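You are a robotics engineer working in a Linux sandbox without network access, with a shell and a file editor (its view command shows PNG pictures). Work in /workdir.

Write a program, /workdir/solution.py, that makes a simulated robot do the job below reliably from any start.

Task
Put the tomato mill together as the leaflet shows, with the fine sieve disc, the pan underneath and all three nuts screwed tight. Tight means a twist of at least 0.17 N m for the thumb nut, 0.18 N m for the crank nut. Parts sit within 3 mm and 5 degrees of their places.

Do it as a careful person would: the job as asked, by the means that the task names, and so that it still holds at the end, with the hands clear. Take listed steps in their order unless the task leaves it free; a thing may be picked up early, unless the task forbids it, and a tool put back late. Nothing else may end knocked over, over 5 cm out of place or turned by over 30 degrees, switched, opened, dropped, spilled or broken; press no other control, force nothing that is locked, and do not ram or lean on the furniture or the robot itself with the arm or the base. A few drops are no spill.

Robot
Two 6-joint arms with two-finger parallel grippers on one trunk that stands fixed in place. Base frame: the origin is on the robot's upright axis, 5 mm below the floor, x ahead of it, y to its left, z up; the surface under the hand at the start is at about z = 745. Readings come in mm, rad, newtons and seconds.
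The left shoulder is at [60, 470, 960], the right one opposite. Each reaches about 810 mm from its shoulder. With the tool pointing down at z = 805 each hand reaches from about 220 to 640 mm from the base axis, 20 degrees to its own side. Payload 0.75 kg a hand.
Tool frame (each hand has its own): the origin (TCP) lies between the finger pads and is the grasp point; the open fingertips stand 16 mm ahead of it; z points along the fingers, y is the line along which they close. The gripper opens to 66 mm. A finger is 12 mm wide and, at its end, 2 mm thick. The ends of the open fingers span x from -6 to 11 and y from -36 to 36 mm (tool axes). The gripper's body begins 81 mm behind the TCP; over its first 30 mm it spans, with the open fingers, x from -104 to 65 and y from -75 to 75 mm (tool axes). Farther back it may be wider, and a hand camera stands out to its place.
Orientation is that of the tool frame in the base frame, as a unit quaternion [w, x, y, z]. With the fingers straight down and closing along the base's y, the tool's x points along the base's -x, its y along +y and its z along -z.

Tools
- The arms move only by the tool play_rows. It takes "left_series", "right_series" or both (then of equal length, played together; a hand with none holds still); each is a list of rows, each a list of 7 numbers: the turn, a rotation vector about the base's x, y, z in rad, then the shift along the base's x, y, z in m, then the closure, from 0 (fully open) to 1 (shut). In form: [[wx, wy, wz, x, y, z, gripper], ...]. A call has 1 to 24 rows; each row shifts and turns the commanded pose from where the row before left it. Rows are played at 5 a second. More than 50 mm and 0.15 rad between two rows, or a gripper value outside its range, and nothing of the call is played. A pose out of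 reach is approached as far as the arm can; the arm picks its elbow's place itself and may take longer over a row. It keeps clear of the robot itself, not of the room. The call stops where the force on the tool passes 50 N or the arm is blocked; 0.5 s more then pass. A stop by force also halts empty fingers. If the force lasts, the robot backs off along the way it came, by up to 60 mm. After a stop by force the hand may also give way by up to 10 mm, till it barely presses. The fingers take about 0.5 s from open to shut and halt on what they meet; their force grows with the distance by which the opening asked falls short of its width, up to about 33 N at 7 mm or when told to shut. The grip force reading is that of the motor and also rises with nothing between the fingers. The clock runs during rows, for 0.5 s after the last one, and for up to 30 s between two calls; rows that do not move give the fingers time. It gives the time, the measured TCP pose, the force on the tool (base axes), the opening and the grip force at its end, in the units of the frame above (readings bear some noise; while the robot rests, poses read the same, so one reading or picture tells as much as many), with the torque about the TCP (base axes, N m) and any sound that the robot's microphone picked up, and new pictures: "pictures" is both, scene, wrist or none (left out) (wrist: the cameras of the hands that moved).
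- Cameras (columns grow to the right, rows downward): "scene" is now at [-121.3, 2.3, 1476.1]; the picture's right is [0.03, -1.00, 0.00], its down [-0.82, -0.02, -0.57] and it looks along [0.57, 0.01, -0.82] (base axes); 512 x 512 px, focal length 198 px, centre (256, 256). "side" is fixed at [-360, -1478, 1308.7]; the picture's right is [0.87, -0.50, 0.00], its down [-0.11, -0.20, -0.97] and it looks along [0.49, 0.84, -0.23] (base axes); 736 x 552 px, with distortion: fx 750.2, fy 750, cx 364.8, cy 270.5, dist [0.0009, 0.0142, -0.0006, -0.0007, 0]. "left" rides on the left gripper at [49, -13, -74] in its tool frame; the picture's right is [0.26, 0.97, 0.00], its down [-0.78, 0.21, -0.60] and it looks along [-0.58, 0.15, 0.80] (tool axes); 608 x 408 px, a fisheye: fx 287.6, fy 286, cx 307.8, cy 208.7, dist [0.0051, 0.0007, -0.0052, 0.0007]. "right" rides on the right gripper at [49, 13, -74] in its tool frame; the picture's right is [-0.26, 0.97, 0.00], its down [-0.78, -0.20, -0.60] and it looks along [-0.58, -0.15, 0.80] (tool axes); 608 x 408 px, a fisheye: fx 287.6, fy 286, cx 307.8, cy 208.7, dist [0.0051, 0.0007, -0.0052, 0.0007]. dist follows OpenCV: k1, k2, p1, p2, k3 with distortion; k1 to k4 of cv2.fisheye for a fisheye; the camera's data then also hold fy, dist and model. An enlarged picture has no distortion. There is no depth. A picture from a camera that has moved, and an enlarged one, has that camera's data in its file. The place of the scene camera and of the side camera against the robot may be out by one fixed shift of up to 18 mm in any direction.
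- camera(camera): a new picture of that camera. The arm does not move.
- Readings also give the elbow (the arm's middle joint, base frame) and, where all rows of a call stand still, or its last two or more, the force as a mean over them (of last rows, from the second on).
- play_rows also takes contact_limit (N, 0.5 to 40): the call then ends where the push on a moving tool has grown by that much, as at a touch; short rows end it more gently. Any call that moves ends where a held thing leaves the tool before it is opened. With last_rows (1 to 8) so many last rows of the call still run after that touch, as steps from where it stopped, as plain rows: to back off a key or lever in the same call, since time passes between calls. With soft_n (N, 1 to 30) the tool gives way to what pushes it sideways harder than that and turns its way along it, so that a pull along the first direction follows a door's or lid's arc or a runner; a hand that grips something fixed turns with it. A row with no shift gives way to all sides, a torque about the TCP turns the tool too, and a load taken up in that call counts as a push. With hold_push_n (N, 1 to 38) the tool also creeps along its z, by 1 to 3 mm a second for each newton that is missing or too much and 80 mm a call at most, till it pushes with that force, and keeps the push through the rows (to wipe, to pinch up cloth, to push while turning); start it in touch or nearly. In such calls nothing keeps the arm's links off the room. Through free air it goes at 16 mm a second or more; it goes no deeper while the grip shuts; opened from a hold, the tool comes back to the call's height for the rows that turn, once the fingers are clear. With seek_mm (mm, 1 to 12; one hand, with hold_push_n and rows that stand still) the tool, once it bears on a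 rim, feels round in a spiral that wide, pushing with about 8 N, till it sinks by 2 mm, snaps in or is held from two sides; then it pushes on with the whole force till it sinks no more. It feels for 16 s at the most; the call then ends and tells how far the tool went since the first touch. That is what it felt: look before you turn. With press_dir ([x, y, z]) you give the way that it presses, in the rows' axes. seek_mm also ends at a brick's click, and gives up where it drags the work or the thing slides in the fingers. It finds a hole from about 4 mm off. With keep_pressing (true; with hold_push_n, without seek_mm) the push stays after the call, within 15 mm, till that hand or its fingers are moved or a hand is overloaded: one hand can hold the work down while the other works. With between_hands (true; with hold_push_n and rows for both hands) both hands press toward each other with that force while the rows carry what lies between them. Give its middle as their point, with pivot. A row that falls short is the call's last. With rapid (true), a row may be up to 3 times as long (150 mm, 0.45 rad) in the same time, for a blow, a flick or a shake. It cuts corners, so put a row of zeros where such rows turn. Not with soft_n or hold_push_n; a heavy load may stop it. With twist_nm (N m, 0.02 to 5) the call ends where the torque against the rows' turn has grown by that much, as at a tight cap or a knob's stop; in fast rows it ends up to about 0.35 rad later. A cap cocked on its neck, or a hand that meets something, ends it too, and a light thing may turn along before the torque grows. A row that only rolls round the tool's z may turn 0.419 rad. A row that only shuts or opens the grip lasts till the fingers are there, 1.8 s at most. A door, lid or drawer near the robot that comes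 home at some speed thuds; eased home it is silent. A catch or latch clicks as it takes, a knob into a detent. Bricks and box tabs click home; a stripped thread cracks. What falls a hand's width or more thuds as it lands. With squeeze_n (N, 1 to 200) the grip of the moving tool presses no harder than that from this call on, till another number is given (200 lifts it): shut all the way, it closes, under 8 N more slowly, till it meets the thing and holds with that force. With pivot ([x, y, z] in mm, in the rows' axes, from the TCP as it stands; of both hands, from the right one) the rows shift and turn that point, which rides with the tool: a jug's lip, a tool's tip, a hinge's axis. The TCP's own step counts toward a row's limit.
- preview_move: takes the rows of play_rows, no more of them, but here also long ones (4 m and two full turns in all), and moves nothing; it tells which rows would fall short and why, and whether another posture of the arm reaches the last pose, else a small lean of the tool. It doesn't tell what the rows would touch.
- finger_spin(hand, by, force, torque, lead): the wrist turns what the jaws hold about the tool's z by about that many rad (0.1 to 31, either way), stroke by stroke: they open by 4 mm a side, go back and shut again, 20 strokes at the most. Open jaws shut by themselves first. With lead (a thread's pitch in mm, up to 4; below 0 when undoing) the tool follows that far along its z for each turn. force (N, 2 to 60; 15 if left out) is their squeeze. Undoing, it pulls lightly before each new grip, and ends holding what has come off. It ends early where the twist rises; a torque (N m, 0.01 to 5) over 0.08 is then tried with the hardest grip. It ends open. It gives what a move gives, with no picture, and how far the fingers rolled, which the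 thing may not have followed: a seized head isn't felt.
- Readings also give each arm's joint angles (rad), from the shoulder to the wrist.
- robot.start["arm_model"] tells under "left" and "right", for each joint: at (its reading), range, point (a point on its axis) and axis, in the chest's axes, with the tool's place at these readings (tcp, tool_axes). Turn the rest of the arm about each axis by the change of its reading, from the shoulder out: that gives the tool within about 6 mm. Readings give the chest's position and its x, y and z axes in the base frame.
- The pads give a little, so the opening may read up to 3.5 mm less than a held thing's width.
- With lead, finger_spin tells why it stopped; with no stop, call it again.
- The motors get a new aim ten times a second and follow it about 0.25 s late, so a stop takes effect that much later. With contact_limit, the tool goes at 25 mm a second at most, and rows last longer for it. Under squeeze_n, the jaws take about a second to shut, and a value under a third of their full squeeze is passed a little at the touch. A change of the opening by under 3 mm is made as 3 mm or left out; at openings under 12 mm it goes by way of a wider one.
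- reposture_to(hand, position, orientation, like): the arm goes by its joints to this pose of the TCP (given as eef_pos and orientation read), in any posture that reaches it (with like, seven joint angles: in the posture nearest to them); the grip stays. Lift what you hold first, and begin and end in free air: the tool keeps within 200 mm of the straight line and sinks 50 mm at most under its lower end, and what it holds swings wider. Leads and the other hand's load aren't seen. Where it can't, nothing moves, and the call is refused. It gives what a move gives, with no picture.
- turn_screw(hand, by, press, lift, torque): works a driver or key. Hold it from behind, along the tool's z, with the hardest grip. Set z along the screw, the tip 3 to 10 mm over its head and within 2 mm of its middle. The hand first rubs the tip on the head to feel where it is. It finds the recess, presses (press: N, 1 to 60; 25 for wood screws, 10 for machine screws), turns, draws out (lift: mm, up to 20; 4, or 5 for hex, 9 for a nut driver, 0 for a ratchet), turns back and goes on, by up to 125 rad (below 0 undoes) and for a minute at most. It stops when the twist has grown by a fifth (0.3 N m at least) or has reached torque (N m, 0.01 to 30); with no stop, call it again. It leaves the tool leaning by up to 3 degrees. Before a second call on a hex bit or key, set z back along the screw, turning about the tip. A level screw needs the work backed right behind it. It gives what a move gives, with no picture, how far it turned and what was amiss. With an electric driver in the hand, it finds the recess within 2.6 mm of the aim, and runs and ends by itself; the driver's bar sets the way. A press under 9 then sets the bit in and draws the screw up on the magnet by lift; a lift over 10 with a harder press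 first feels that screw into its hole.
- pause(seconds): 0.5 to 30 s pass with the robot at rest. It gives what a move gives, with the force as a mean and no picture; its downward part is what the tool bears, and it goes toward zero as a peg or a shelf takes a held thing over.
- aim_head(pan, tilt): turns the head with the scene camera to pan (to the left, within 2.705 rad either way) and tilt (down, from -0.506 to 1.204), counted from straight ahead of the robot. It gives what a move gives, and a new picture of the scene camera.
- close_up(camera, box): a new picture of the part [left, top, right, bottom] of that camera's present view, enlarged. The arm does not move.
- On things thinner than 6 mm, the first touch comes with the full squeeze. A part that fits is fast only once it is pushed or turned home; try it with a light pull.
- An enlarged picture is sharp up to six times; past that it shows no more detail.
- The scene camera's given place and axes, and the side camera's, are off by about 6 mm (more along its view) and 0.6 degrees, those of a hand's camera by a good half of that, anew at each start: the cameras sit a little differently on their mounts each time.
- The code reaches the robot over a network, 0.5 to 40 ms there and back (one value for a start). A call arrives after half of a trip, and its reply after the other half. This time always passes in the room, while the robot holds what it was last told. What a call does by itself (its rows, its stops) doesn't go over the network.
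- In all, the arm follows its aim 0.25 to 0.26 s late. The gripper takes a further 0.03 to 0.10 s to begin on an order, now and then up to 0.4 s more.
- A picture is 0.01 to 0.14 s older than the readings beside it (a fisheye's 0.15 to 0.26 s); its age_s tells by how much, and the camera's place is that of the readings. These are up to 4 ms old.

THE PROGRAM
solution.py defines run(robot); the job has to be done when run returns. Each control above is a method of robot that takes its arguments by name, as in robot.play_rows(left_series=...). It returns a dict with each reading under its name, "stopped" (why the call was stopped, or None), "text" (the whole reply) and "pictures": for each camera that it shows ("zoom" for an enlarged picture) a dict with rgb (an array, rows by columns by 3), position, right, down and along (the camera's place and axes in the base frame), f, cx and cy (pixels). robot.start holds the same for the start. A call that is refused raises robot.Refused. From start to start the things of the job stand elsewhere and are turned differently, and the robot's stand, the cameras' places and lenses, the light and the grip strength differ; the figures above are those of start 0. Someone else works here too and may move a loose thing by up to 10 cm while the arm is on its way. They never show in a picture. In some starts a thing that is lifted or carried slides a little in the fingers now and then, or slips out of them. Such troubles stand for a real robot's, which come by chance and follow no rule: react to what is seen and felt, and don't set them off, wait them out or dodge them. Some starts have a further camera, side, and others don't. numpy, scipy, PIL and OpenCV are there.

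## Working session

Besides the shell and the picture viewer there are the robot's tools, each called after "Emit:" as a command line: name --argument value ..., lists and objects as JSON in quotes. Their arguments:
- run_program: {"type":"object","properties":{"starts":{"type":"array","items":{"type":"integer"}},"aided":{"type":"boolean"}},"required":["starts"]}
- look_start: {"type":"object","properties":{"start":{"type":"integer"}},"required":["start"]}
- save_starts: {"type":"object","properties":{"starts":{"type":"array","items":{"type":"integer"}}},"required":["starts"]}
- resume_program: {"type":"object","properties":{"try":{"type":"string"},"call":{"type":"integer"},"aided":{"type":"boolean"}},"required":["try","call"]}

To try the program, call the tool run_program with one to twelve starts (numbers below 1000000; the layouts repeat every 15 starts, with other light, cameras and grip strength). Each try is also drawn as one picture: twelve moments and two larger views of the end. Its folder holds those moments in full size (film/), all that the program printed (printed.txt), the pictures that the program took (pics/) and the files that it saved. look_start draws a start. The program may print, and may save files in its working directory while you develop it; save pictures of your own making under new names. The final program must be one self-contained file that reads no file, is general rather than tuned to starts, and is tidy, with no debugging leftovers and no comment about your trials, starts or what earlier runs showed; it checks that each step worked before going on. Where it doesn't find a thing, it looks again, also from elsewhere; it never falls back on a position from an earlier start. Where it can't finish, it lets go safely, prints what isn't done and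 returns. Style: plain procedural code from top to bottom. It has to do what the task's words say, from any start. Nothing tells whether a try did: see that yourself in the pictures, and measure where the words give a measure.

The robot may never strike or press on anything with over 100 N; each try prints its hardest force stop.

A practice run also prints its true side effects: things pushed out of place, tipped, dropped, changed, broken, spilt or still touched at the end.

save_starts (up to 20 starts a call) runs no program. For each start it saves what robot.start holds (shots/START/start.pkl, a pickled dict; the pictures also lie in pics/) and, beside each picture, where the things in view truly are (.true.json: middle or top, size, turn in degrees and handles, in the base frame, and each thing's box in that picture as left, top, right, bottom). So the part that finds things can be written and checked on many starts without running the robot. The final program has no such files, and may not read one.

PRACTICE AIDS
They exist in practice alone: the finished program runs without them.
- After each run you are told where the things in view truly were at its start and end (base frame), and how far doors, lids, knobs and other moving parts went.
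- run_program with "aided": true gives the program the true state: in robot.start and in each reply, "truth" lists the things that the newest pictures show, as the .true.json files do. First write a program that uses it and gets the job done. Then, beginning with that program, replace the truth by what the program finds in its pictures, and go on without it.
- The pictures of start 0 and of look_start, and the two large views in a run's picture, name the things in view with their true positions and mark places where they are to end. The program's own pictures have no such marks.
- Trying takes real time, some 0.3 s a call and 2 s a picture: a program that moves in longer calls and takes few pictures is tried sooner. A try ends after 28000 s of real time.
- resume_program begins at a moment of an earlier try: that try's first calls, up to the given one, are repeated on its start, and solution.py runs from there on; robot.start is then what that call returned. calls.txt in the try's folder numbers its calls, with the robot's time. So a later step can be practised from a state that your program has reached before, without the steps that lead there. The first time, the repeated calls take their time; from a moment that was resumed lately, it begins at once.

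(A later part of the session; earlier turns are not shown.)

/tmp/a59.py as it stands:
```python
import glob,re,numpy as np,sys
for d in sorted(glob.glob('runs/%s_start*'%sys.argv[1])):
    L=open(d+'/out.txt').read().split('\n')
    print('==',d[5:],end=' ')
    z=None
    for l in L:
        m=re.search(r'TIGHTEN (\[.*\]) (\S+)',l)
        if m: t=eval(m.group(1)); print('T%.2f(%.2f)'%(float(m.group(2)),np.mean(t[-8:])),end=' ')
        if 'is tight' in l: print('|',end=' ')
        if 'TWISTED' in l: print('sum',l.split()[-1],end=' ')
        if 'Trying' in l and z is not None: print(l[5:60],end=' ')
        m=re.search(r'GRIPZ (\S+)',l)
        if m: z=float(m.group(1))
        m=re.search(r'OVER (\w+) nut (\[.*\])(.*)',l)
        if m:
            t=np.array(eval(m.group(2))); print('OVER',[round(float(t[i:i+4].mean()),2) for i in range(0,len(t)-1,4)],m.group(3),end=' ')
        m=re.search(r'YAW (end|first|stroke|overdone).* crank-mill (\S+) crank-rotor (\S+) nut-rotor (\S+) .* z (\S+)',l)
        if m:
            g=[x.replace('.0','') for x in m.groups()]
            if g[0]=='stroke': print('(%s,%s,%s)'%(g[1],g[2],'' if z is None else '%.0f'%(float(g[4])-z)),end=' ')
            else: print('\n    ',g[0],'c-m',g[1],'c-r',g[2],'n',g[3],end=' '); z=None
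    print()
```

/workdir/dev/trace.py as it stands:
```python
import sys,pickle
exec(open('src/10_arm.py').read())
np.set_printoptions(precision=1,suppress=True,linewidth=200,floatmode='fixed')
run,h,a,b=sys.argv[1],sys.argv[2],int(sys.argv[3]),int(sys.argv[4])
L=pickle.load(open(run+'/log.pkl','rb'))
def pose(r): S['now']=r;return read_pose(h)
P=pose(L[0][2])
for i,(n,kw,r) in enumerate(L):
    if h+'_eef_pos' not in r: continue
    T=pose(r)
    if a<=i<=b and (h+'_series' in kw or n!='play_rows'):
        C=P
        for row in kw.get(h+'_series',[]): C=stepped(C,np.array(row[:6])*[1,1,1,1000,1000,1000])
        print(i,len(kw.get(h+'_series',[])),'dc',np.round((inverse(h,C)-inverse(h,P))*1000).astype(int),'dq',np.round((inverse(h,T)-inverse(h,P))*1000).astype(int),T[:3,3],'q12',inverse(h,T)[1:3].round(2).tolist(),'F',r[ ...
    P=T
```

```bash
cd /workdir; python3 /tmp/a59.py 063
```

```text
== 063_start33 T0.25(0.30) | T0.81(0.17) | (1,0,) (1,0,-2) (-1,0,-2) (-2,0,-1) (-3,0,-2) (-4,0,-2) (-6,0,-1) (-10,1,-4) T0.18(0.30) | sum 0 
     first c-m 2 c-r 1 n 169 (1,1,) T0.64(0.31) | sum 0.35 (0,2,-1) T0.30(0.28) | sum 0.35 (0,2,-2) T0.43(0.31) | sum 0.47 (-2,2,-1) T0.49(0.28) | sum 0.67 (1,3,-2) T0.49(0.30) | sum 0.85 (-1,3,-2) T0.61(0.31) | Trying again, as the crank nut does not sit in its plac 
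     first c-m 1 c-r 4 n 138 (0,4,) T0.58(0.29) | sum 1.44 
     end c-m 3 c-r 4 n 136 OVER [0.03, 0.03, 0.1, 0.25, 0.32, 0.31]   
     overdone c-m -18 c-r 5 n 135 
== 063_start49 T0.93(0.12) T1.07(0.12) | T0.85(0.14) T0.91(0.11) T0.98(0.11) T1.05(0.07) | (-2,0,) (-3,0,-7) (-4,0,-7) (-4,0,-8) (-6,0,-6) (-7,0,-7) (-9,0,-6) (-9,0,-3) T2.21(0.18) (-18,1,1) T0.85(0.09) (-15,2,-1) T0.39(0.28) | sum 1.5 
     first c-m 0 c-r 2 n -72 (-2,1,) T0.93(0.03) | sum 1.61 
     end c-m 0 c-r 2 n -74 OVER [0.01, -0.01, 0.12, 0.26, 0.28, 0.27]   
     overdone c-m -17 c-r 3 n -75 
== 063_start53 T0.15(0.31) | T0.32(0.29) | (-2,0,) (-3,0,-2) (-4,0,-1) (-4,0,-2) (-4,1,-2) (-5,0,-1) (-6,0,-1) (-7,0,-2) (-8,0,-2) (-9,1,-0) T1.53(0.30) | sum 1.23 
     first c-m 4 c-r 2 n -6 (0,2,) T0.35(0.30) | sum 1.28 
     end c-m 1 c-r 2 n -9 OVER [0.0, -0.0, 0.12, 0.28, 0.3, 0.32]   
     overdone c-m -15 c-r 3 n -18 
== 063_start59 T0.07(0.28) | T0.86(0.08) T0.36(0.30) | (-2,0,) (-2,0,-2) (-2,0,-2) (-1,0,-1) (0,0,-2) (0,0,-2) (-7,0,-1) T0.22(0.27) | sum 0 
     first c-m 1 c-r 1 n 78 (-1,0,) T0.95(0.32) | sum 0.64 (-1,1,-1) T0.43(0.31) | sum 0.77 (-2,1,0) T0.46(0.30) | sum 0.92 (0,1,0) T0.39(0.32) | sum 0.98 (-1,1,2) T1.00(0.30) | sum 1.67 
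     end c-m 2 c-r 1 n -4 OVER [-0.01, -0.02, 0.08, 0.21, 0.26, 0.28]   
     overdone c-m -16 c-r 1 n -10 
== 063_start64 T1.47(0.13) T1.04(0.11) | T0.99(0.16) T0.57(0.27) | (-1,0,) (-1,0,-6) (-1,0,-6) (-1,0,-3) (-1,0,-5) (-1,0,-4) (-2,0,-5) (-9,0,-3) T1.94(0.14) (-19,1,2) T0.79(0.31) | sum 1.62 
     first c-m 3 c-r 2 n -76 (2,1,) T1.00(0.29) | sum 2.31 
     end c-m 2 c-r 1 n -83 OVER [0.06, 0.05, 0.13, 0.2, 0.22, 0.18]   
     overdone c-m -13 c-r 1 n -83 
== 063_start65 T0.94(0.08) | T1.00(0.04) T0.92(0.11) T1.04(0.08) T0.90(0.21) T0.96(0.05) T0.95(0.11) T0.59(0.06) T0.58(0.09) T0.68(0.11) | (-1,0,) (-2,0,-5) (-3,0,-9) (-3,0,-5) (-5,0,-8) (-8,1,-10) (-8,0,-10) (-8,1,-12) (-8,2,-12) T0.62(0.31) | sum 0.31 
     first c-m 2 c-r 2 n -141 (1,2,) T1.91(0.30) | sum 1.91 
     end c-m 2 c-r 4 n 143 OVER [0.02, 0.01, 0.1, 0.22, 0.24, 0.23]   
     overdone c-m -15 c-r 4 n 142 
== 063_start67 T0.54(0.31) | T0.30(0.30) | (0,0,) (-2,0,-2) (-2,0,-1) (-2,0,-1) (-3,0,-1) (-5,0,-1) (-5,0,-1) (-7,0,-2) (-10,0,-1) T0.85(0.31) | sum 0.55 
     first c-m 2 c-r 1 n 129 (1,1,) T0.27(0.20) | sum 0.55 (1,1,0) T0.33(0.31) | sum 0.58 
     end c-m 1 c-r 2 n 124 OVER [0.03, 0.0, 0.15, 0.33, 0.34, 0.33]   
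     overdone c-m -13 c-r 2 n 114 
== 063_start71 T0.12(0.30) | T0.10(0.29) | (-1,0,) (-2,0,-1) (-3,0,-1) (-5,0,-1) (-7,0,-1) (-9,0,-1) (-9,1,-1) (-7,3,-0) T1.47(0.31) | sum 1.17 
     first c-m 4 c-r 5 n -87 (-1,4,) T0.28(0.27) | sum 1.17 (1,5,-3) T0.20(0.21) | sum 1.17 
     end c-m 1 c-r 5 n -90 OVER [0.02, 0.01, 0.13, 0.3, 0.31, 0.35]   
     overdone c-m -13 c-r 5 n -103 
== 063_start73 T0.63(0.30) | T0.92(0.04) T0.59(0.28) | (-4,0,) (-4,0,-3) (-4,1,-1) (-5,0,-3) (-5,0,-2) (-6,0,-4) (-6,0,-2) (-6,0,-2) (-6,0,-2) (-11,0,-2) T1.35(0.29) | sum 1.06 
     first c-m 2 c-r 1 n -41 (-2,2,) T0.63(0.31) | sum 1.39 
     end c-m -1 c-r 2 n -45 OVER [0.02, 0.03, 0.13, 0.23, 0.31, 0.31]   
     overdone c-m -20 c-r 2 n -49 
== 063_start74 T0.86(0.23) | T1.11(0.17) T0.69(0.09) T0.69(0.12) | (-2,0,) (-2,0,-3) (-3,0,-6) (-3,1,-4) (-4,0,-7) (-9,0,-10) (-9,1,-10) T0.81(0.23) | sum 0 
     first c-m 2 c-r 2 n 132 (1,1,) T1.90(0.18) | sum 1.09 (-1,2,-2) T1.73(0.23) | sum 2.01 
     end c-m 2 c-r 3 n 53 OVER [0.05, 0.06, 0.1, 0.26, 0.24, 0.18]   
     overdone c-m -15 c-r 3 n 53 
== 063_start75 T0.16(0.28) | T0.49(0.30) | (0,0,) (0,0,-2) (-1,0,-2) (-1,0,-2) (-2,0,-1) (-2,0,-2) (-3,0,-2) (-3,0,-4) (-4,0,-2) (-8,0,-3) T1.51(0.31) | sum 1.2 
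     first c-m 1 c-r 1 n -48 (-1,1,) T0.32(0.31) | sum 1.21 
     end c-m 0 c-r 1 n -53 OVER [0.04, 0.0, 0.15, 0.28, 0.33, 0.42]   
     overdone c-m -18 c-r 2 n -53 
== 063_start76 T0.20(0.30) | T0.19(0.29) | (-4,0,) (-7,0,-1) (-7,0,-1) (-8,0,-1) (-9,0,-1) (-10,0,-1) (-12,1,-1) (-13,0,-1) (-12,1,-0) T1.47(0.31) | sum 1.17 
     first c-m 1 c-r 2 n 22 (-2,3,) T0.28(0.28) | sum 1.17 (-1,3,-1) T0.23(0.21) | sum 1.17 
     end c-m -1 c-r 3 n 21 OVER [0.05, 0.04, 0.2, 0.33, 0.3, 0.34]   
     overdone c-m -14 c-r 4 n 9 
```

```bash
cd /workdir && grep -n "Trying" -B5 runs/063_start73/out.txt | cut -c1-190; n=$(grep -m1 "passed its limit" runs/063_start73/out.txt | cut -d' ' -f1); python3 dev/trace.py runs/063_start73 right $((n-6)) $((n+3)) | cut -c1-220; n=$(grep -m1 "out of reach" runs/063_start73/out.txt | cut -d' ' -f1); python3 dev/trace.py runs/063_start73 right $((n-6)) $((n+2)) | cut -c1-220
```

```text
17-87   see frame [33] 0.88 [297.0 122.9 747.2 yaw -7.5 tilt -0.0 0.0]
18-88   see frame [39] 0.85 0.85 [296.9 122.8 747.3 yaw -7.5 tilt 0.0 0.1]
19-94   see frame [40] 0.82 0.82 [297.2 120.9 747.1 yaw -7.6 tilt -0.0 0.1]
20-101   slid right -6 [288.0 -38.0 747.1 yaw -71.3 tilt 0.0 0.0] [ 0.  1. -7.] 8.0 -0.27 [13.6, 16.1, -11.0]
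21-102   slid [ 0.  1. -7.] 8.0
22:105 Trying again, as the right arm stopped: out of reach.
--
37-155   at grip pan 7 [ 0.07  0.75  1.33 -0.14  0.95 -1.  ] [ 0.   0.6 -1.2]
38-171   rub at 7.0
39-178   caught 6.7 [ 1.7 -1.5] 11
40-187   see frame [58] 0.68 0.68 [286.4 -49.5 747.7 yaw -97.5 tilt 0.0 0.0]
41-191   see pan [59] 0.20 0.20 0.12 [295.5 109.3 747.2 yaw -97.8 tilt -0.0 0.0]
42:191 Trying again, as the pan is not where it was expected.
--
133-523   see bar [128, 129] 0.88 0.88 [-0.6 -0.0 150.1 yaw 0.2 tilt -0.7 -0.0]
134-523   FITTED bar [-0.6 -0.0 150.1 yaw 0.2 tilt -0.7 -0.0] [-0.1 -0.6 -0.5]
135-529   see thumb nut [130] 0.75 0.75 0.34 [440.0 -93.8 756.9 yaw 0.1 tilt -0.0 -0.0]
136-531   see thumb nut [130, 131] 0.82 0.82 0.72 0.76 [440.4 -93.8 755.9 yaw 0.3 tilt 0.0 0.0]
137-531   see thumb nut [131] 0.81 [440.5 -93.6 755.9 yaw 0.3 tilt -0.0 0.0]
138:533 Trying again, as the right arm stopped: stopped in row 7 (right hand): the force on the tool passed its limit at 50 N (the readings are from after the stop); the commanded pose is no
--
208-858   see thumb nut [210] 0.96 0.96 0.34 [445.8 -92.8 754.6 yaw 14.1 tilt 0.6 0.4]
209-860   see thumb nut [210, 211] 0.91 0.90 0.78 0.76 [445.7 -92.8 754.8 yaw 14.1 tilt 0.6 0.4]
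210-860   see thumb nut [211] 0.93 [445.8 -92.9 754.8 yaw 14.0 tilt 0.6 0.4]
211-866   at grip thumb nut 0 [ 0.78  0.9   1.11 -0.01  1.16  1.07] [-0.6  0.5 -0.6]
212-874   see frame [212] 0.16 0.32 [307.6 -65.7 747.3 yaw -89.4 tilt -0.0 0.1]
213:874 Trying again, as the frame is not where it was expected.
527 11 dc [  -1  150  251   -3 -329    2] dq [  -1  136  264   -4 -345    0] [440.8 -91.7 845.3] q12 [0.76, 1.11] F [0.4, 1.2, 4.5] -0.03 65.9 
528 1 dc [0 0 0 0 0 0] dq [0 0 0 0 0 0] [440.8 -91.7 845.3] q12 [0.76, 1.11] F [0.6, 0.9, 2.9] -0.02 65.9 
530 6 dc [ -4  50  56   4 -96  -8] dq [ -4   6  32  22 -68 -49] [441.8 -87.8 833.2] q12 [0.77, 1.14] F [-3.9, -5.2, 33.5] 0.59 65.9 
532 2 dc [0 0 0 0 0 0] dq [ 1 -2  4  0 -5  1] [441.6 -87.6 833.2] q12 [0.77, 1.15] F [-5.4, -6.5, 33.0] 0.53 39.9 
533 8 dc [ -1  77  24 -14 -77  23] dq [ -7  -4   5   2 -51 -16] [450.5 -83.8 834.6] q12 [0.76, 1.15] F [1.3, 1.9, -0.8] -0.03 39.9 stopped in row 7 (right hand): the force on the tool passed 
534 1 dc [0 0 0 0 0 0] dq [0 0 0 0 0 0] [450.5 -83.9 834.6] q12 [0.76, 1.15] F [1.5, 1.1, 0.8] -0.05 39.9 
535 2 dc [0 0 0 0 0 0] dq [ 0  2 -4 -4  4  0] [451.3 -84.4 834.7] q12 [0.77, 1.15] F [3.5, 2.5, 0.3] 0.0 51.9 
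536 8 dc [ -3 -82 -25  -2  90   0] dq [ -2 -53 -35   1 102  -2] [448.8 -88.4 872.6] q12 [0.71, 1.12] F [1.5, 1.3, -5.8] 0.0 51.9 
99 2 dc [0 0 0 0 0 0] dq [  0   3  -6  -4   6 -16] [370.5 103.6 897.6] q12 [0.83, 1.02] F [-5.1, -6.9, 2.7] 0.23 5.1 
100 24 dc [ -32 -233  181 -382  392  776] dq [ -52 -195  177 -403  382  825] [354.6 -23.9 903.4] q12 [0.63, 1.2] F [19.3, 16.8, -8.5] -0.14 6.1 
101 18 dc [ -72 -367  639   42 -356  250] dq [ -30 -399  643   33 -351  286] [ 304.7 -112.4  908.0] q12 [0.23, 1.84] F [13.6, 16.1, -11.0] -0.27 8.0 
102 1 dc [-1  0  0  0  0  0] dq [0 0 0 0 0 0] [ 304.7 -112.4  908.0] q12 [0.23, 1.84] F [12.1, 15.1, -11.0] -0.33 8.0 
103 3 dc [  1  61  13  18 -41  17] dq [ -3  -1  12  17 -24  22] [ 305.6 -111.6  906.1] q12 [0.23, 1.85] F [-2.7, -5.9, 17.6] -0.17 7.8 
104 1 dc [ -2 -20  -8   2   7  19] dq [ 1 -1  1 -1 -2  9] [ 305.5 -111.6  906.0] q12 [0.23, 1.86] F [-2.2, -1.1, 2.9] -0.29 7.4 
105 2 dc [0 0 0 0 0 0] dq [-2  1 -1  4  3 18] [ 305.6 -111.8  905.9] q12 [0.23, 1.85] F [-1.9, -0.5, 0.6] -0.04 19.9 
106 1 dc [0 0 0 0 0 0] dq [0 0 0 0 0 0] [ 305.6 -111.8  905.9] q12 [0.23, 1.85] F [-2.3, -1.3, 0.4] -0.01 19.9 
107 2 dc [0 0 0 0 0 0] dq [ 0 -1  1  0 -5 -1] [ 306.2 -111.5  906.0] q12 [0.23, 1.86] F [3.0, 1.8, 1.7] 0.08 31.9 
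```

```bash
cd /workdir && grep -v "see frame\|search" runs/063_start65/out.txt | awk '/pressed/{p=1} p' | sed 's/ yaw.*//' | cut -c1-260 | grep -v "see thumb nut.* 0\.[789]" | head -60
```

```text
507   pressed [-64.6 2.6 159.8
513   see thumb nut [129, 130] 0.46 0.49 [0.0 -89.3 164.4
513 Trying again, as the thumb nut is not where it was expected.
543   nut on 0.92 [0.3 -91.0 167.0
547   pressed [-64.9 2.2 159.7
556   see thumb nut [145, 146] 0.69 0.61 [-1.2 -89.6 167.4
562   left 7.4 23.5 66.0
570   see thumb nut [147, 148] 0.68 0.67 [0.5 -90.8 165.9
579   left 6.5 24.0 66.0
593   left 5.6 23.5 66.0
604   see thumb nut [157, 158] 0.66 0.64 [-1.3 -88.9 165.0
607   left 4.8 24.0 66.0
615   see thumb nut [159, 160] 0.66 0.67 [0.8 -90.4 163.3
618   see thumb nut [161, 162] 0.66 0.61 [-0.6 -89.2 163.9
624   left 3.9 23.5 66.0
635   see thumb nut [165, 166] 0.66 0.67 [-2.1 -88.6 163.5
637   left 3.3 24.0 66.0
649   left 2.3 23.5 66.0
664   left 1.4 24.0 66.0
676   see thumb nut [177, 178] 0.67 0.67 [-0.7 -89.0 161.0
679   left 0.8 23.8 66.0
733 Trying again, as the right arm stopped: stopped in row 1 (right hand): the held thing left the tool; the commanded pose is now the measured one.
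764   nut on 0.91 [0.2 -91.0 160.2
769   pressed [-65.4 0.8 159.1
778   see thumb nut [193, 194] 0.69 0.69 [-1.0 -90.1 160.1
783   left 0.2 24.0 66.0
800   left 0.3 24.0 66.0
854   TIGHTEN [0.1, 0.11, 0.05, 0.05, 0.05, 0.05, -0.02, 0.07, 0.08, 0.12, 0.16, 0.18, 0.2, 0.21, 0.23, 0.25, 0.27, 0.26, 0.24, 0.3, 0.22, 0.31, 0.2, 0.3, 0.32, 0.29, 0.3, 0.3, 0.3, 0.27, 0.27, 0.18, 0.05, 0.1, 0.1, 0.07, 0.15, 0.18, 0.14, 0.22, 0.17, 0.17, 0.
854 The thumb nut is tight: the wrist reads 0.30 N m.
866   FITTED thumb nut [-0.2 -91.0 160.0
885   at grip thumb nut 5 [0.45 0.46 2.03 0.05 0.65 0.08] [ 0.4 -0.1 -0.5]
896   held thumb nut [0.2 0.8 1.0
898   see tip [210, 211] 0.80 0.80 [0.3 91.4 171.5
901   held thumb nut [-0.4 -0.3 0.0
908   lowered -0.4 [0.1 0. ] 2
915   pressed [-65.4 1.5 159.5
926   left 6.3 24.0 66.0
940   left 5.4 24.0 66.0
956   left 4.7 24.0 66.0
973   left 3.7 24.0 66.0
990   left 2.8 23.5 66.0
1007   left 2.3 24.0 66.0
1019   left 1.2 23.8 66.0
1037   left 0.5 24.0 66.0
1055   left -0.3 24.0 66.0
1110   TIGHTEN [0.12, 0.12, 0.07, 0.04, 0.04, 0.01, 0.05, 0.14, 0.12, 0.15, 0.1, 0.15, 0.16, 0.16, 0.21, 0.27, 0.15, 0.21, 0.25, 0.19, 0.24, 0.24, 0.22, 0.24, 0.2, 0.24, 0.25, 0.22, 0.22, 0.23, 0.15, 0.04, 0.09, 0.11, 0.08, 0.09, 0.13, 0.13, 0.18, 0.16, 0.1, 0
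1125   left -0.1 24.0 66.0
1175   TIGHTEN [0.15, 0.2, 0.1, 0.13, 0.12, 0.13, 0.07, 0.07, 0.06, 0.06, 0.04, 0.05, 0.1, 0.17, 0.19, 0.18, 0.25, 0.22, 0.27, 0.29, 0.24, 0.27, 0.22, 0.22, 0.2, 0.24, 0.25, 0.22, 0.14, 0.18, 0.2, 0.18, 0.19, 0.03, 0.03, 0.03, 0.06, 0.08, 0.13, 0.17, 0.17, 0.1
1190   left -0.1 24.0 66.0
1235 Trying again, as the right arm stopped: stopped in row 1 (right hand): the held thing left the tool; the commanded pose is now the measured one.
1267   nut on 0.94 [-0.0 91.3 159.9
1271   pressed [-65.4 3.0 159.2
1288   left -0.2 24.0 66.0
1308   left 0.1 24.0 66.0
1367   TIGHTEN [0.2, 0.15, 0.23, 0.22, 0.07, 0.11, 0.12, 0.09, 0.16, 0.06, 0.11, 0.11, 0.04, 0.08, 0.04, 0.04, 0.04, 0.02, 0.06, 0.15, 0.17, 0.18, 0.22, 0.24, 0.22, 0.23, 0.27, 0.25, 0.2, 0.3, 0.23, 0.28, 0.25, 0.26, 0.26, 0.18, 0.22, 0.23, 0.25, 0.13, 0.05, 0
1373   see thumb nut [278, 279] 0.31 0.26 [9.0 91.5 159.7
1373 Trying again, as the thumb nut is not where it was expected.
1405   nut on 0.88 [0.4 91.3 160.0
1411   pressed [-64.7 0.4 159.4
1426   left -0.2 24.0 66.0
```

```bash
cd /workdir && wc -l src/* && grep -n "^def " src/70_steps.py
```

```text
  314 src/10_arm.py
  196 src/20_camera.py
   78 src/30_shapes.py
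   32 src/31_parts.py
  249 src/40_see.py
  133 src/50_find.py
  486 src/60_handle.py
  296 src/70_steps.py
   58 src/80_run.py
 1842 total
7:def check_seat(cameras, name, seat, within=3.):
21:def bring(hand, T):
32:def fit_pan(hand='left'):
77:def fit_part(name, hand, seat, free):
103:def over(T, hand='right'):
108:def hover(T, hand='right'):
116:def turn_crank(hand='right'):
140:def at_front(height, turn=0):
145:def hold_back(name, hand='left'):
161:def stand_back(name, hand='left'):
170:def start_nut(name, tip, hand='right'):
182:def nut_on(name, tip):
192:def grip_nut(name, T, hand='right'):
210:def bear_on(name, hand='right'):
222:def tighten(hand='right'):
240:def screw_down(name, T, seat, resisted=False, hand='right'):
275:def fit_nut(name, tip, seat):
282:def retighten(name, seat):
```

```bash
cd /workdir && cat src/70_steps.py src/80_run.py
```

```text
# ---------------------------------------------------------------- the steps

SAG = ry(-3.5)
KNOB_HEIGHT = 177


def check_seat(cameras, name, seat, within=3.):
    """Looks whether the part that was let go sits in its place; if not, it counts as loose where it is.
    The crank sags until its nut is on."""
    T = seat() @ rz(yaw_of(inv(seat()) @ S['let go'][0][1]))
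    expected = T @ SAG if name == 'crank' else T
    T = see(cameras, name, expected, LYING, 12 if name == 'pan' else 4, 4)
    miss = between(T, seat())
    print('  FITTED', name, ps(inv(S['mill']) @ T), miss[3:].round(1))  # DEV
    if norm(miss[3:]) > within or tilt_of(inv(expected) @ T) > 4 or (name == 'pan' and abs(miss[2]) > 0.05):
        S['loose'][name] = [T]
        raise Trouble('the %s does not sit in its place' % name)
    S['fitted'][name], S['let go'] = inv(S['mill']) @ T, []


def bring(hand, T):
    """Carries the held part to a pose over the mill, and looks at both."""
    travel(hand, eased(hand, holding_at(hand, T)), 215 + (tool(hand) - tool(hand) @ S['held'][hand])[2, 3])
    play(hand, [], rest=1)
    if hand == 'right':
        see_mill_from_both_sides()
    see_held(hand)
    if hand == 'left':
        see_mill(hand, angle=0)


def fit_pan(hand='left'):
    """The pan would pivot in a grip on its handle. So it is carried by its wall, and then slid in by the handle."""
    def seat():
        return on_mill(9.6)

    def nose_up(x, angle=9.5):
        return S['mill'] @ shift(x - 48, 0, 0) @ ry(-angle) @ shift(48, 0, 0)

    T = find(hand, 'pan')
    x, y, _ = (inv(S['mill']) @ T)[:3, 3]
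    if not (-170 < x < 30 and abs(y) < 25 and abs(yaw_of(inv(S['mill']) @ T)) < 15):
        pick_up(hand, 'pan', T, wall_grip(155, 51.3, 36, 7, 90), 2.5)
        T = S['mill'] @ shift(-145, 0, 0)
        travel(hand, holding_at(hand, raised(T, 14)), 130, 25)
        lower(hand, T)
        let_go(hand)
        move(hand, tool(hand) @ shift(0, 0, -50), speed=15)
    grip = grip_on('pan', 0, 45 if 'bar' in S['fitted'] else 15)
    approach(hand, T @ grip)
    S['let go'] = [('pan', T)]
    see_mill(hand, 6, 2)
    grasp(hand, 'pan', T, grip, GRIPS['pan'][1])
    S['width'][hand] = np.inf
    if (inv(S['mill']) @ T)[0, 3] < -100:
        move(hand, holding_at(hand, nose_up(-135)), speed=4)
        settle(hand, holding_at(hand, nose_up(-135)), 2, 1.5, 2)
        view = look_at(hand, 'pan', nose_up(-135), 10)
        tipped = scan([view], SHAPES['pan'], [nose_up(-135, angle) for angle in range(15)], 5, 1)[1]
        print('  tipped', view['id'], ps(inv(S['mill']) @ tipped), gap(hand))  # DEV
        truth('catch pan')  # DEV
        if tilt_of(tipped) < 5.5:
            S['loose']['pan'] = [nose_up(-135, 0)]
            raise Trouble("the pan's nose did not come up")
        move(hand, holding_at(hand, nose_up(-75)), speed=8)
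        move(hand, *[holding_at(hand, seat() @ shift(x, 0, 2)) for x in (-40, -8)], speed=6)
    S['loose']['pan'] = [seat()]
    move(hand, holding_at(hand, raised(seat(), 2)), speed=3)
    settle(hand, holding_at(hand, raised(seat(), 1)), height=2, point=S['held'][hand][:3, 3])
    let_go(hand, 60)
    move(hand, tool(hand) @ shift(40, 0, -50), speed=12, rest=1)
    truth('pan', 'frame')  # DEV
    see_mill(hand)
    check_seat([hand], 'pan', seat, 1.8)


def fit_part(name, hand, seat, free):
    """Lowers a part onto its seat, from a height at which it is free of all that guides it."""
    def turned_seat(height=0):
        return raised(facing(hand, name, seat(), inv(S['held'][hand])), height)

    if hand == 'right':
        watch()
    take(hand, name, seat(), free)
    bring(hand, turned_seat(free + (18 if hand == 'right' else 65)))
    if name == 'crank':
        rotor = see(HANDS, 'rotor', S['mill'] @ S['fitted']['rotor'], [0.5, 0.5, 5, 1, 1, 0.3], 1, 20)
        S['fitted']['rotor'] = inv(S['mill']) @ rotor
    S['loose'][name] = [turned_seat()]
    insert(hand, turned_seat, free, 4)
    let_go(hand, 50)
    move(hand, raised(tool(hand), 45), speed=12, rest=1)
    if hand == 'left':
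        park(hand)
        see_mill('scene')
        watch()
        hover(on_mill(120))
    else:
        see_mill_from_both_sides()
    check_seat(HANDS, name, seat, 4 if name in ('spring', 'crank') else 3)


def over(T, hand='right'):
    """The upright tool round a nut or hub, rolled as it is now."""
    return tool_pose(T[:3, 3] + 19 * UP, heading_of(tool(hand)))


def hover(T, hand='right'):
    jaws(hand, 50)
    pose = tool_pose(T[:3, 3] + 55 * UP, bearing(T[:3, 3] - SHOULDER[hand]))
    travel(hand, eased(hand, pose), 0 if norm((pose - tool(hand))[:2, 3]) < 20 else OVER_ALL)
    play(hand, [], rest=1)
    see_mill_from_both_sides()


def turn_crank(hand='right'):
    """Turns the crank by its hub till the knob is almost at the front, where the left hand can take it."""
    watch()
    for _ in range(4):
        hover(on_part('crank', 0))
        views = [look(camera, on_part('crank', 15)[:3, 3], 70) for camera in HANDS]
        poses = [T @ SAG for T in turned(on_part('crank', 0), range(0, 360, 2))]
        T = best_fit(views, 'crank', [scan(views, SHAPES['crank'], poses, 2, 1)[1], poses[0]], LYING, 0.45)[1]
        S['fitted']['crank'] = inv(S['mill']) @ T
        angle = wrap(yaw_of(S['fitted']['crank']) + 14)
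        if abs(angle) < 6:
            return
        move(hand, over(raised(T, 38)), speed=10)
        roll(hand, -np.radians(angle) / 2)
        jaws(hand, 36)
        move(hand, over(raised(T, 3)), speed=8)
        settle(hand, over(raised(T, 3)))
        jaws(hand, 0, 20)
        S['fitted']['crank'] = S['fitted']['crank'] @ rz(-angle)
        roll(hand, joints(hand)[5] + np.radians(angle), 0.15, twist_nm=0.25)
        let_go(hand)
    raise Trouble('the crank does not turn to the front')


def at_front(height, turn=0):
    """The almost level tool at the mill's front, where the crank's knob is to be."""
    return S['mill'] @ rz(turn) @ tool_pose(np.array([-63, 0, height]) * S['scale'], 0, 78, 180)


def hold_back(name, hand='left'):
    """Keeps the work from turning along with a nut: presses on the mill's rim, or bars the way of the crank's knob.
    The knob is left loose between the fingers, so that the crank is free to settle on its square."""
    grip = at_front(KNOB_HEIGHT if name == 'crank nut' else 168)
    move(hand, raised(grip @ shift(0, 0, -120), 35), straight=False)
    move(hand, grip @ shift(0, 0, -50), grip, speed=12)
    settle(hand, grip, 1.5, 2, 2)
    if name != 'crank nut':
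        move(hand, raised(grip, -35), speed=4, touching=True)
        print('  pressed', ps(inv(S['mill']) @ tool(hand)), S['now']['left_ft_force'])  # DEV
    elif abs(jaws(hand, 0, 15) - 20 * S['scale']) > 4:
        raise Trouble("the fingers did not get round the crank's knob")
    else:
        jaws(hand, 39)


def stand_back(name, hand='left'):
    """Takes the hand off the work. A knob between its fingers is first led to the very front."""
    if name == 'crank nut':
        jaws(hand, 23 * S['scale'])
        settle(hand, at_front(KNOB_HEIGHT, 2), 1, 2, 2)
    let_go(hand, 66)
    move(hand, raised(tool(hand), 10), raised(tool(hand) @ shift(0, 0, -90), 10), speed=15, rest=1)


def start_nut(name, tip, hand='right'):
    """Sets a nut on the tip of its thread and gives its pose there."""
    take(hand, name, tip())
    grip = inv(S['held'][hand])
    bring(hand, raised(facing(hand, name, tip(), grip), 35))
    top = facing(hand, name, see(HANDS, 'tip', tip(), [0.01, 0.01, 0.01, 2, 2, 1], 2), grip)
    insert(hand, lambda: raised(top, -4.8), 14, 2.8)
    T = tool(hand) @ S['held'][hand]
    let_go(hand, 42)
    return shift(T[:3, 3])


def nut_on(name, tip):
    """The pose of the nut on a thread, or None if the thread is bare."""
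    hover(tip())
    views = [look_at(camera, name, raised(tip(), -8), 15) for camera in HANDS]
    T = scan(views, SHAPES[name], [raised(tip(), -depth) for depth in range(3, 14)], 3, 0.75, in_the_way(name))[1]
    found, T = fit(views, SHAPES[name], T, [0.1, 0.1, 0.1, 3, 3, 1], in_the_way(name))
    print('  nut on', round(found, 2), ps(inv(S['mill']) @ T))  # DEV
    return T if found > 0.55 else None


def grip_nut(name, T, hand='right'):
    """Rolls the open hand back round a nut and grips it lightly. Sightings from opposite sides give its middle."""
    let_go(hand, 42)
    middles, least = [], 0.42 if name == 'crank nut' else 0.5
    for angle in (np.pi - 2.75, -2.75):
        if (over(T) - tool(hand))[2, 3] > 3:
            settle(hand, over(T), 1.5, 1.5, tries=3)
        roll(hand, angle)
        views = [look_at(camera, name, T, 12) for camera in (hand, 'left')]
        T = best_fit(views, name, [scanned(views[:1], name, T, 10), T], [0.1, 0.1, 0.1, 3, 3, 1], least)[1]
        middles.append(T[:3, 3])
    T = shift(np.mean(middles, 0))
    settle(hand, over(T), 0.5, 1.5, point=(0, 0, 10), tries=5)
    if jaws(hand, 0, 14) < 18:
        raise Trouble('the fingers missed the %s' % name)
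    return T


def bear_on(name, hand='right'):
    """Readies the hand to follow a nut down for one stroke. The crank nut is pressed with some 10 N, which
    brakes the rotor on the disc: else the rotor turns along till its square sits askew in the crank."""
    if name == 'crank nut':
        jaws(hand, 0)
        q, lead = joints(hand), S['lag'][hand].copy()
        lead[1:3] = slack(q)[1, 1:3] + [0.018, 0.026]
        play(hand, [q + lead])
    else:
        nudge(hand, -inv(jacobian(hand, (0, 0, 0)))[:, 5] * [0, 1, 1, 0, 0, 0])


def tighten(hand='right'):
    """Twists with the hardest grip, till the wrist reads ample torque or the torque has stopped growing, as when
    the fingers slide round the nut. Gives the torque that was kept up over three readings, and adds up how far
    the nut has been twisted under load."""
    jaws(hand, 0)
    grew_at, torques, kept = joints(hand)[5], [0, 0], 0
    play_ends = grew_at + 0.3
    while kept < 0.32 and joints(hand)[5] < grew_at + 0.5 and len(torques) < 150:
        play(hand, [joints(hand) + S['lag'][hand] + [0, 0, 0, 0, 0, 0.014 if torques[-1] > 0.2 else 0.02]])
        torques.append(S['now'][hand + '_wrist_torque'][2])
        torque = max(np.mean(torques[-3:]), torques[-1] - 0.08)
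        if torque > kept:
            kept, grew_at = torque, joints(hand)[5]
    print('  TIGHTEN', torques[2:], round(joints(hand)[5] + 2.75, 3), gap(hand))  # DEV
    S['twisted'] += max(grew_at - play_ends, 0)
    return kept


def screw_down(name, T, seat, resisted=False, hand='right'):
    """Screws a nut down its thread stroke by stroke, from its pose T, and tightens it."""
    move(hand, over(T), speed=8)
    save_state('set%d' % S['done'])  # DEV
    hold_back(name)
    left, wanted = np.inf, 0.3
    for _ in range(20):
        T = grip_nut(name, T)
        before, left = left, (T - seat())[2, 3]
        resisted = resisted or left > before - 0.3
        print('  left', round(left, 1), gap(hand), gap('left'))  # DEV
        if resisted and left < 1.5:
            torque = tighten()
            if torque >= wanted:
                print('The %s is tight: the wrist reads %.2f N m.' % (name, torque))
                break
            if torque > 0.17:
                wanted = max(wanted - 0.02, 0.22)
                continue
        firm = resisted and left >= 1.5
        if resisted:
            jaws(hand, 0, 200 if firm else 14)
        bear_on(name)
        resisted = not roll(hand, 2.8, 0.3 if left > 2.2 else 0.12, twist_nm=0.16 if firm else 0.08)
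        T = raised(T, 0 if resisted else -0.9)
    else:
        raise Trouble('the %s does not come tight' % name)
    let_go(hand, 50)
    move(hand, eased(hand, raised(tool(hand), 40)), speed=12)
    stand_back(name)
    see_mill_from_both_sides()
    S['let go'] = [(name, seat())]
    check_seat(HANDS, name, seat)


def fit_nut(name, tip, seat):
    S['twisted'] = 0
    watch()
    T = nut_on(name, tip) if S['attempt'] and 'right' not in S['held'] else None
    screw_down(name, start_nut(name, tip) if T is None else T, seat)


def retighten(name, seat):
    """Tightens a nut afresh after the hands have let go, since it may slacken then, and goes on so till it has
    held twice running or has taken a fifth of a turn under load."""
    held = 0
    for _ in range(6):
        before = S['twisted']
        S['fitted'].pop(name, None)
        watch()
        hover(raised(seat(), 10))
        screw_down(name, seat(), seat, resisted=True)
        held = held + 1 if S['twisted'] < before + 0.06 else 0
        if held == 2 or S['twisted'] > 1.2:
            return


def crank_seat():
    """On the rotor's square, in the quarter turn that suits the right arm."""
    seat = on_part('rotor', 79)
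    return seat @ rz(90 * round(wrap(45 - yaw_of(seat)) / 90))


STEPS = (
    ('pan', fit_pan),
    ('fine sieve disc', lambda: fit_part('disc', 'left', lambda: on_mill(75.3), 14)),
    ('rotor', lambda: fit_part('rotor', 'right', lambda: on_part('disc', 3.6), 26)),
    ('spring', lambda: fit_part('spring', 'right', lambda: on_part('rotor', 75, -41), 78)),
    ('cross bar', lambda: fit_part('bar', 'right', lambda: on_mill(145.7), 42)),
    ('first thumb nut', lambda: fit_nut('thumb nut', lambda: on_mill(164.4, -STUD), lambda: on_mill(153.2, -STUD))),
    ('second thumb nut', lambda: fit_nut('thumb nut', lambda: on_mill(164.4, STUD), lambda: on_mill(153.2, STUD))),
    ('crank', lambda: fit_part('crank', 'right', crank_seat, 31)),
    ('knob to the front', turn_crank),
    ('crank nut', lambda: fit_nut('crank nut', lambda: on_part('crank', 6, 15.5), lambda: on_part('crank', 6, 5.5))),
    ('last twist of the crank nut', lambda: retighten('crank nut', lambda: on_part('crank', 6, 5.5))),
)


def persist(step):
    """Tries a step several times, drawing back and looking afresh after each failure."""
    for S['attempt'] in range(10):
        try:
            if S['attempt']:
                if S['attempt'] % 2 == 0 or any(map(has_slid, HANDS)):
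                    clear_away()
                park('right')
                park('left')
                find_mill()
            fetch_mill()
            return step()
        except Trouble as trouble:
            print('Trying again, as %s.' % trouble)
            save_state('trouble%d_%d' % (S['done'], S['attempt']))  # DEV
            if S['attempt'] >= globals().get('PATIENCE', 9): break  # DEV
    raise Trouble('a step failed again and again')


def run(robot):
    S.update(scale=1.02, missed=0, stops=0, done=0, loose={}, tried={}, fitted={}, held={}, holding={}, width={})
    S.update({'taken from': {}, 'let go': []})
    try:
        if 'BLOB' in globals(): load_state(robot)  # DEV
        else:  # DEV
            take_stock(calibrate(robot))
        for _, step in STEPS[S['done']:globals().get('LAST')]:
            save_state(str(S['done']))  # DEV
            persist(step)
            S['done'] += 1
    except Trouble as trouble:
        print('Giving up, as %s. Not done: %s.' % (trouble, ', '.join(name for name, _ in STEPS[S['done']:])))
    for _ in range(3):
        try:
            return clear_away()
        except Trouble as trouble:
            print('While clearing away, %s.' % trouble)
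```

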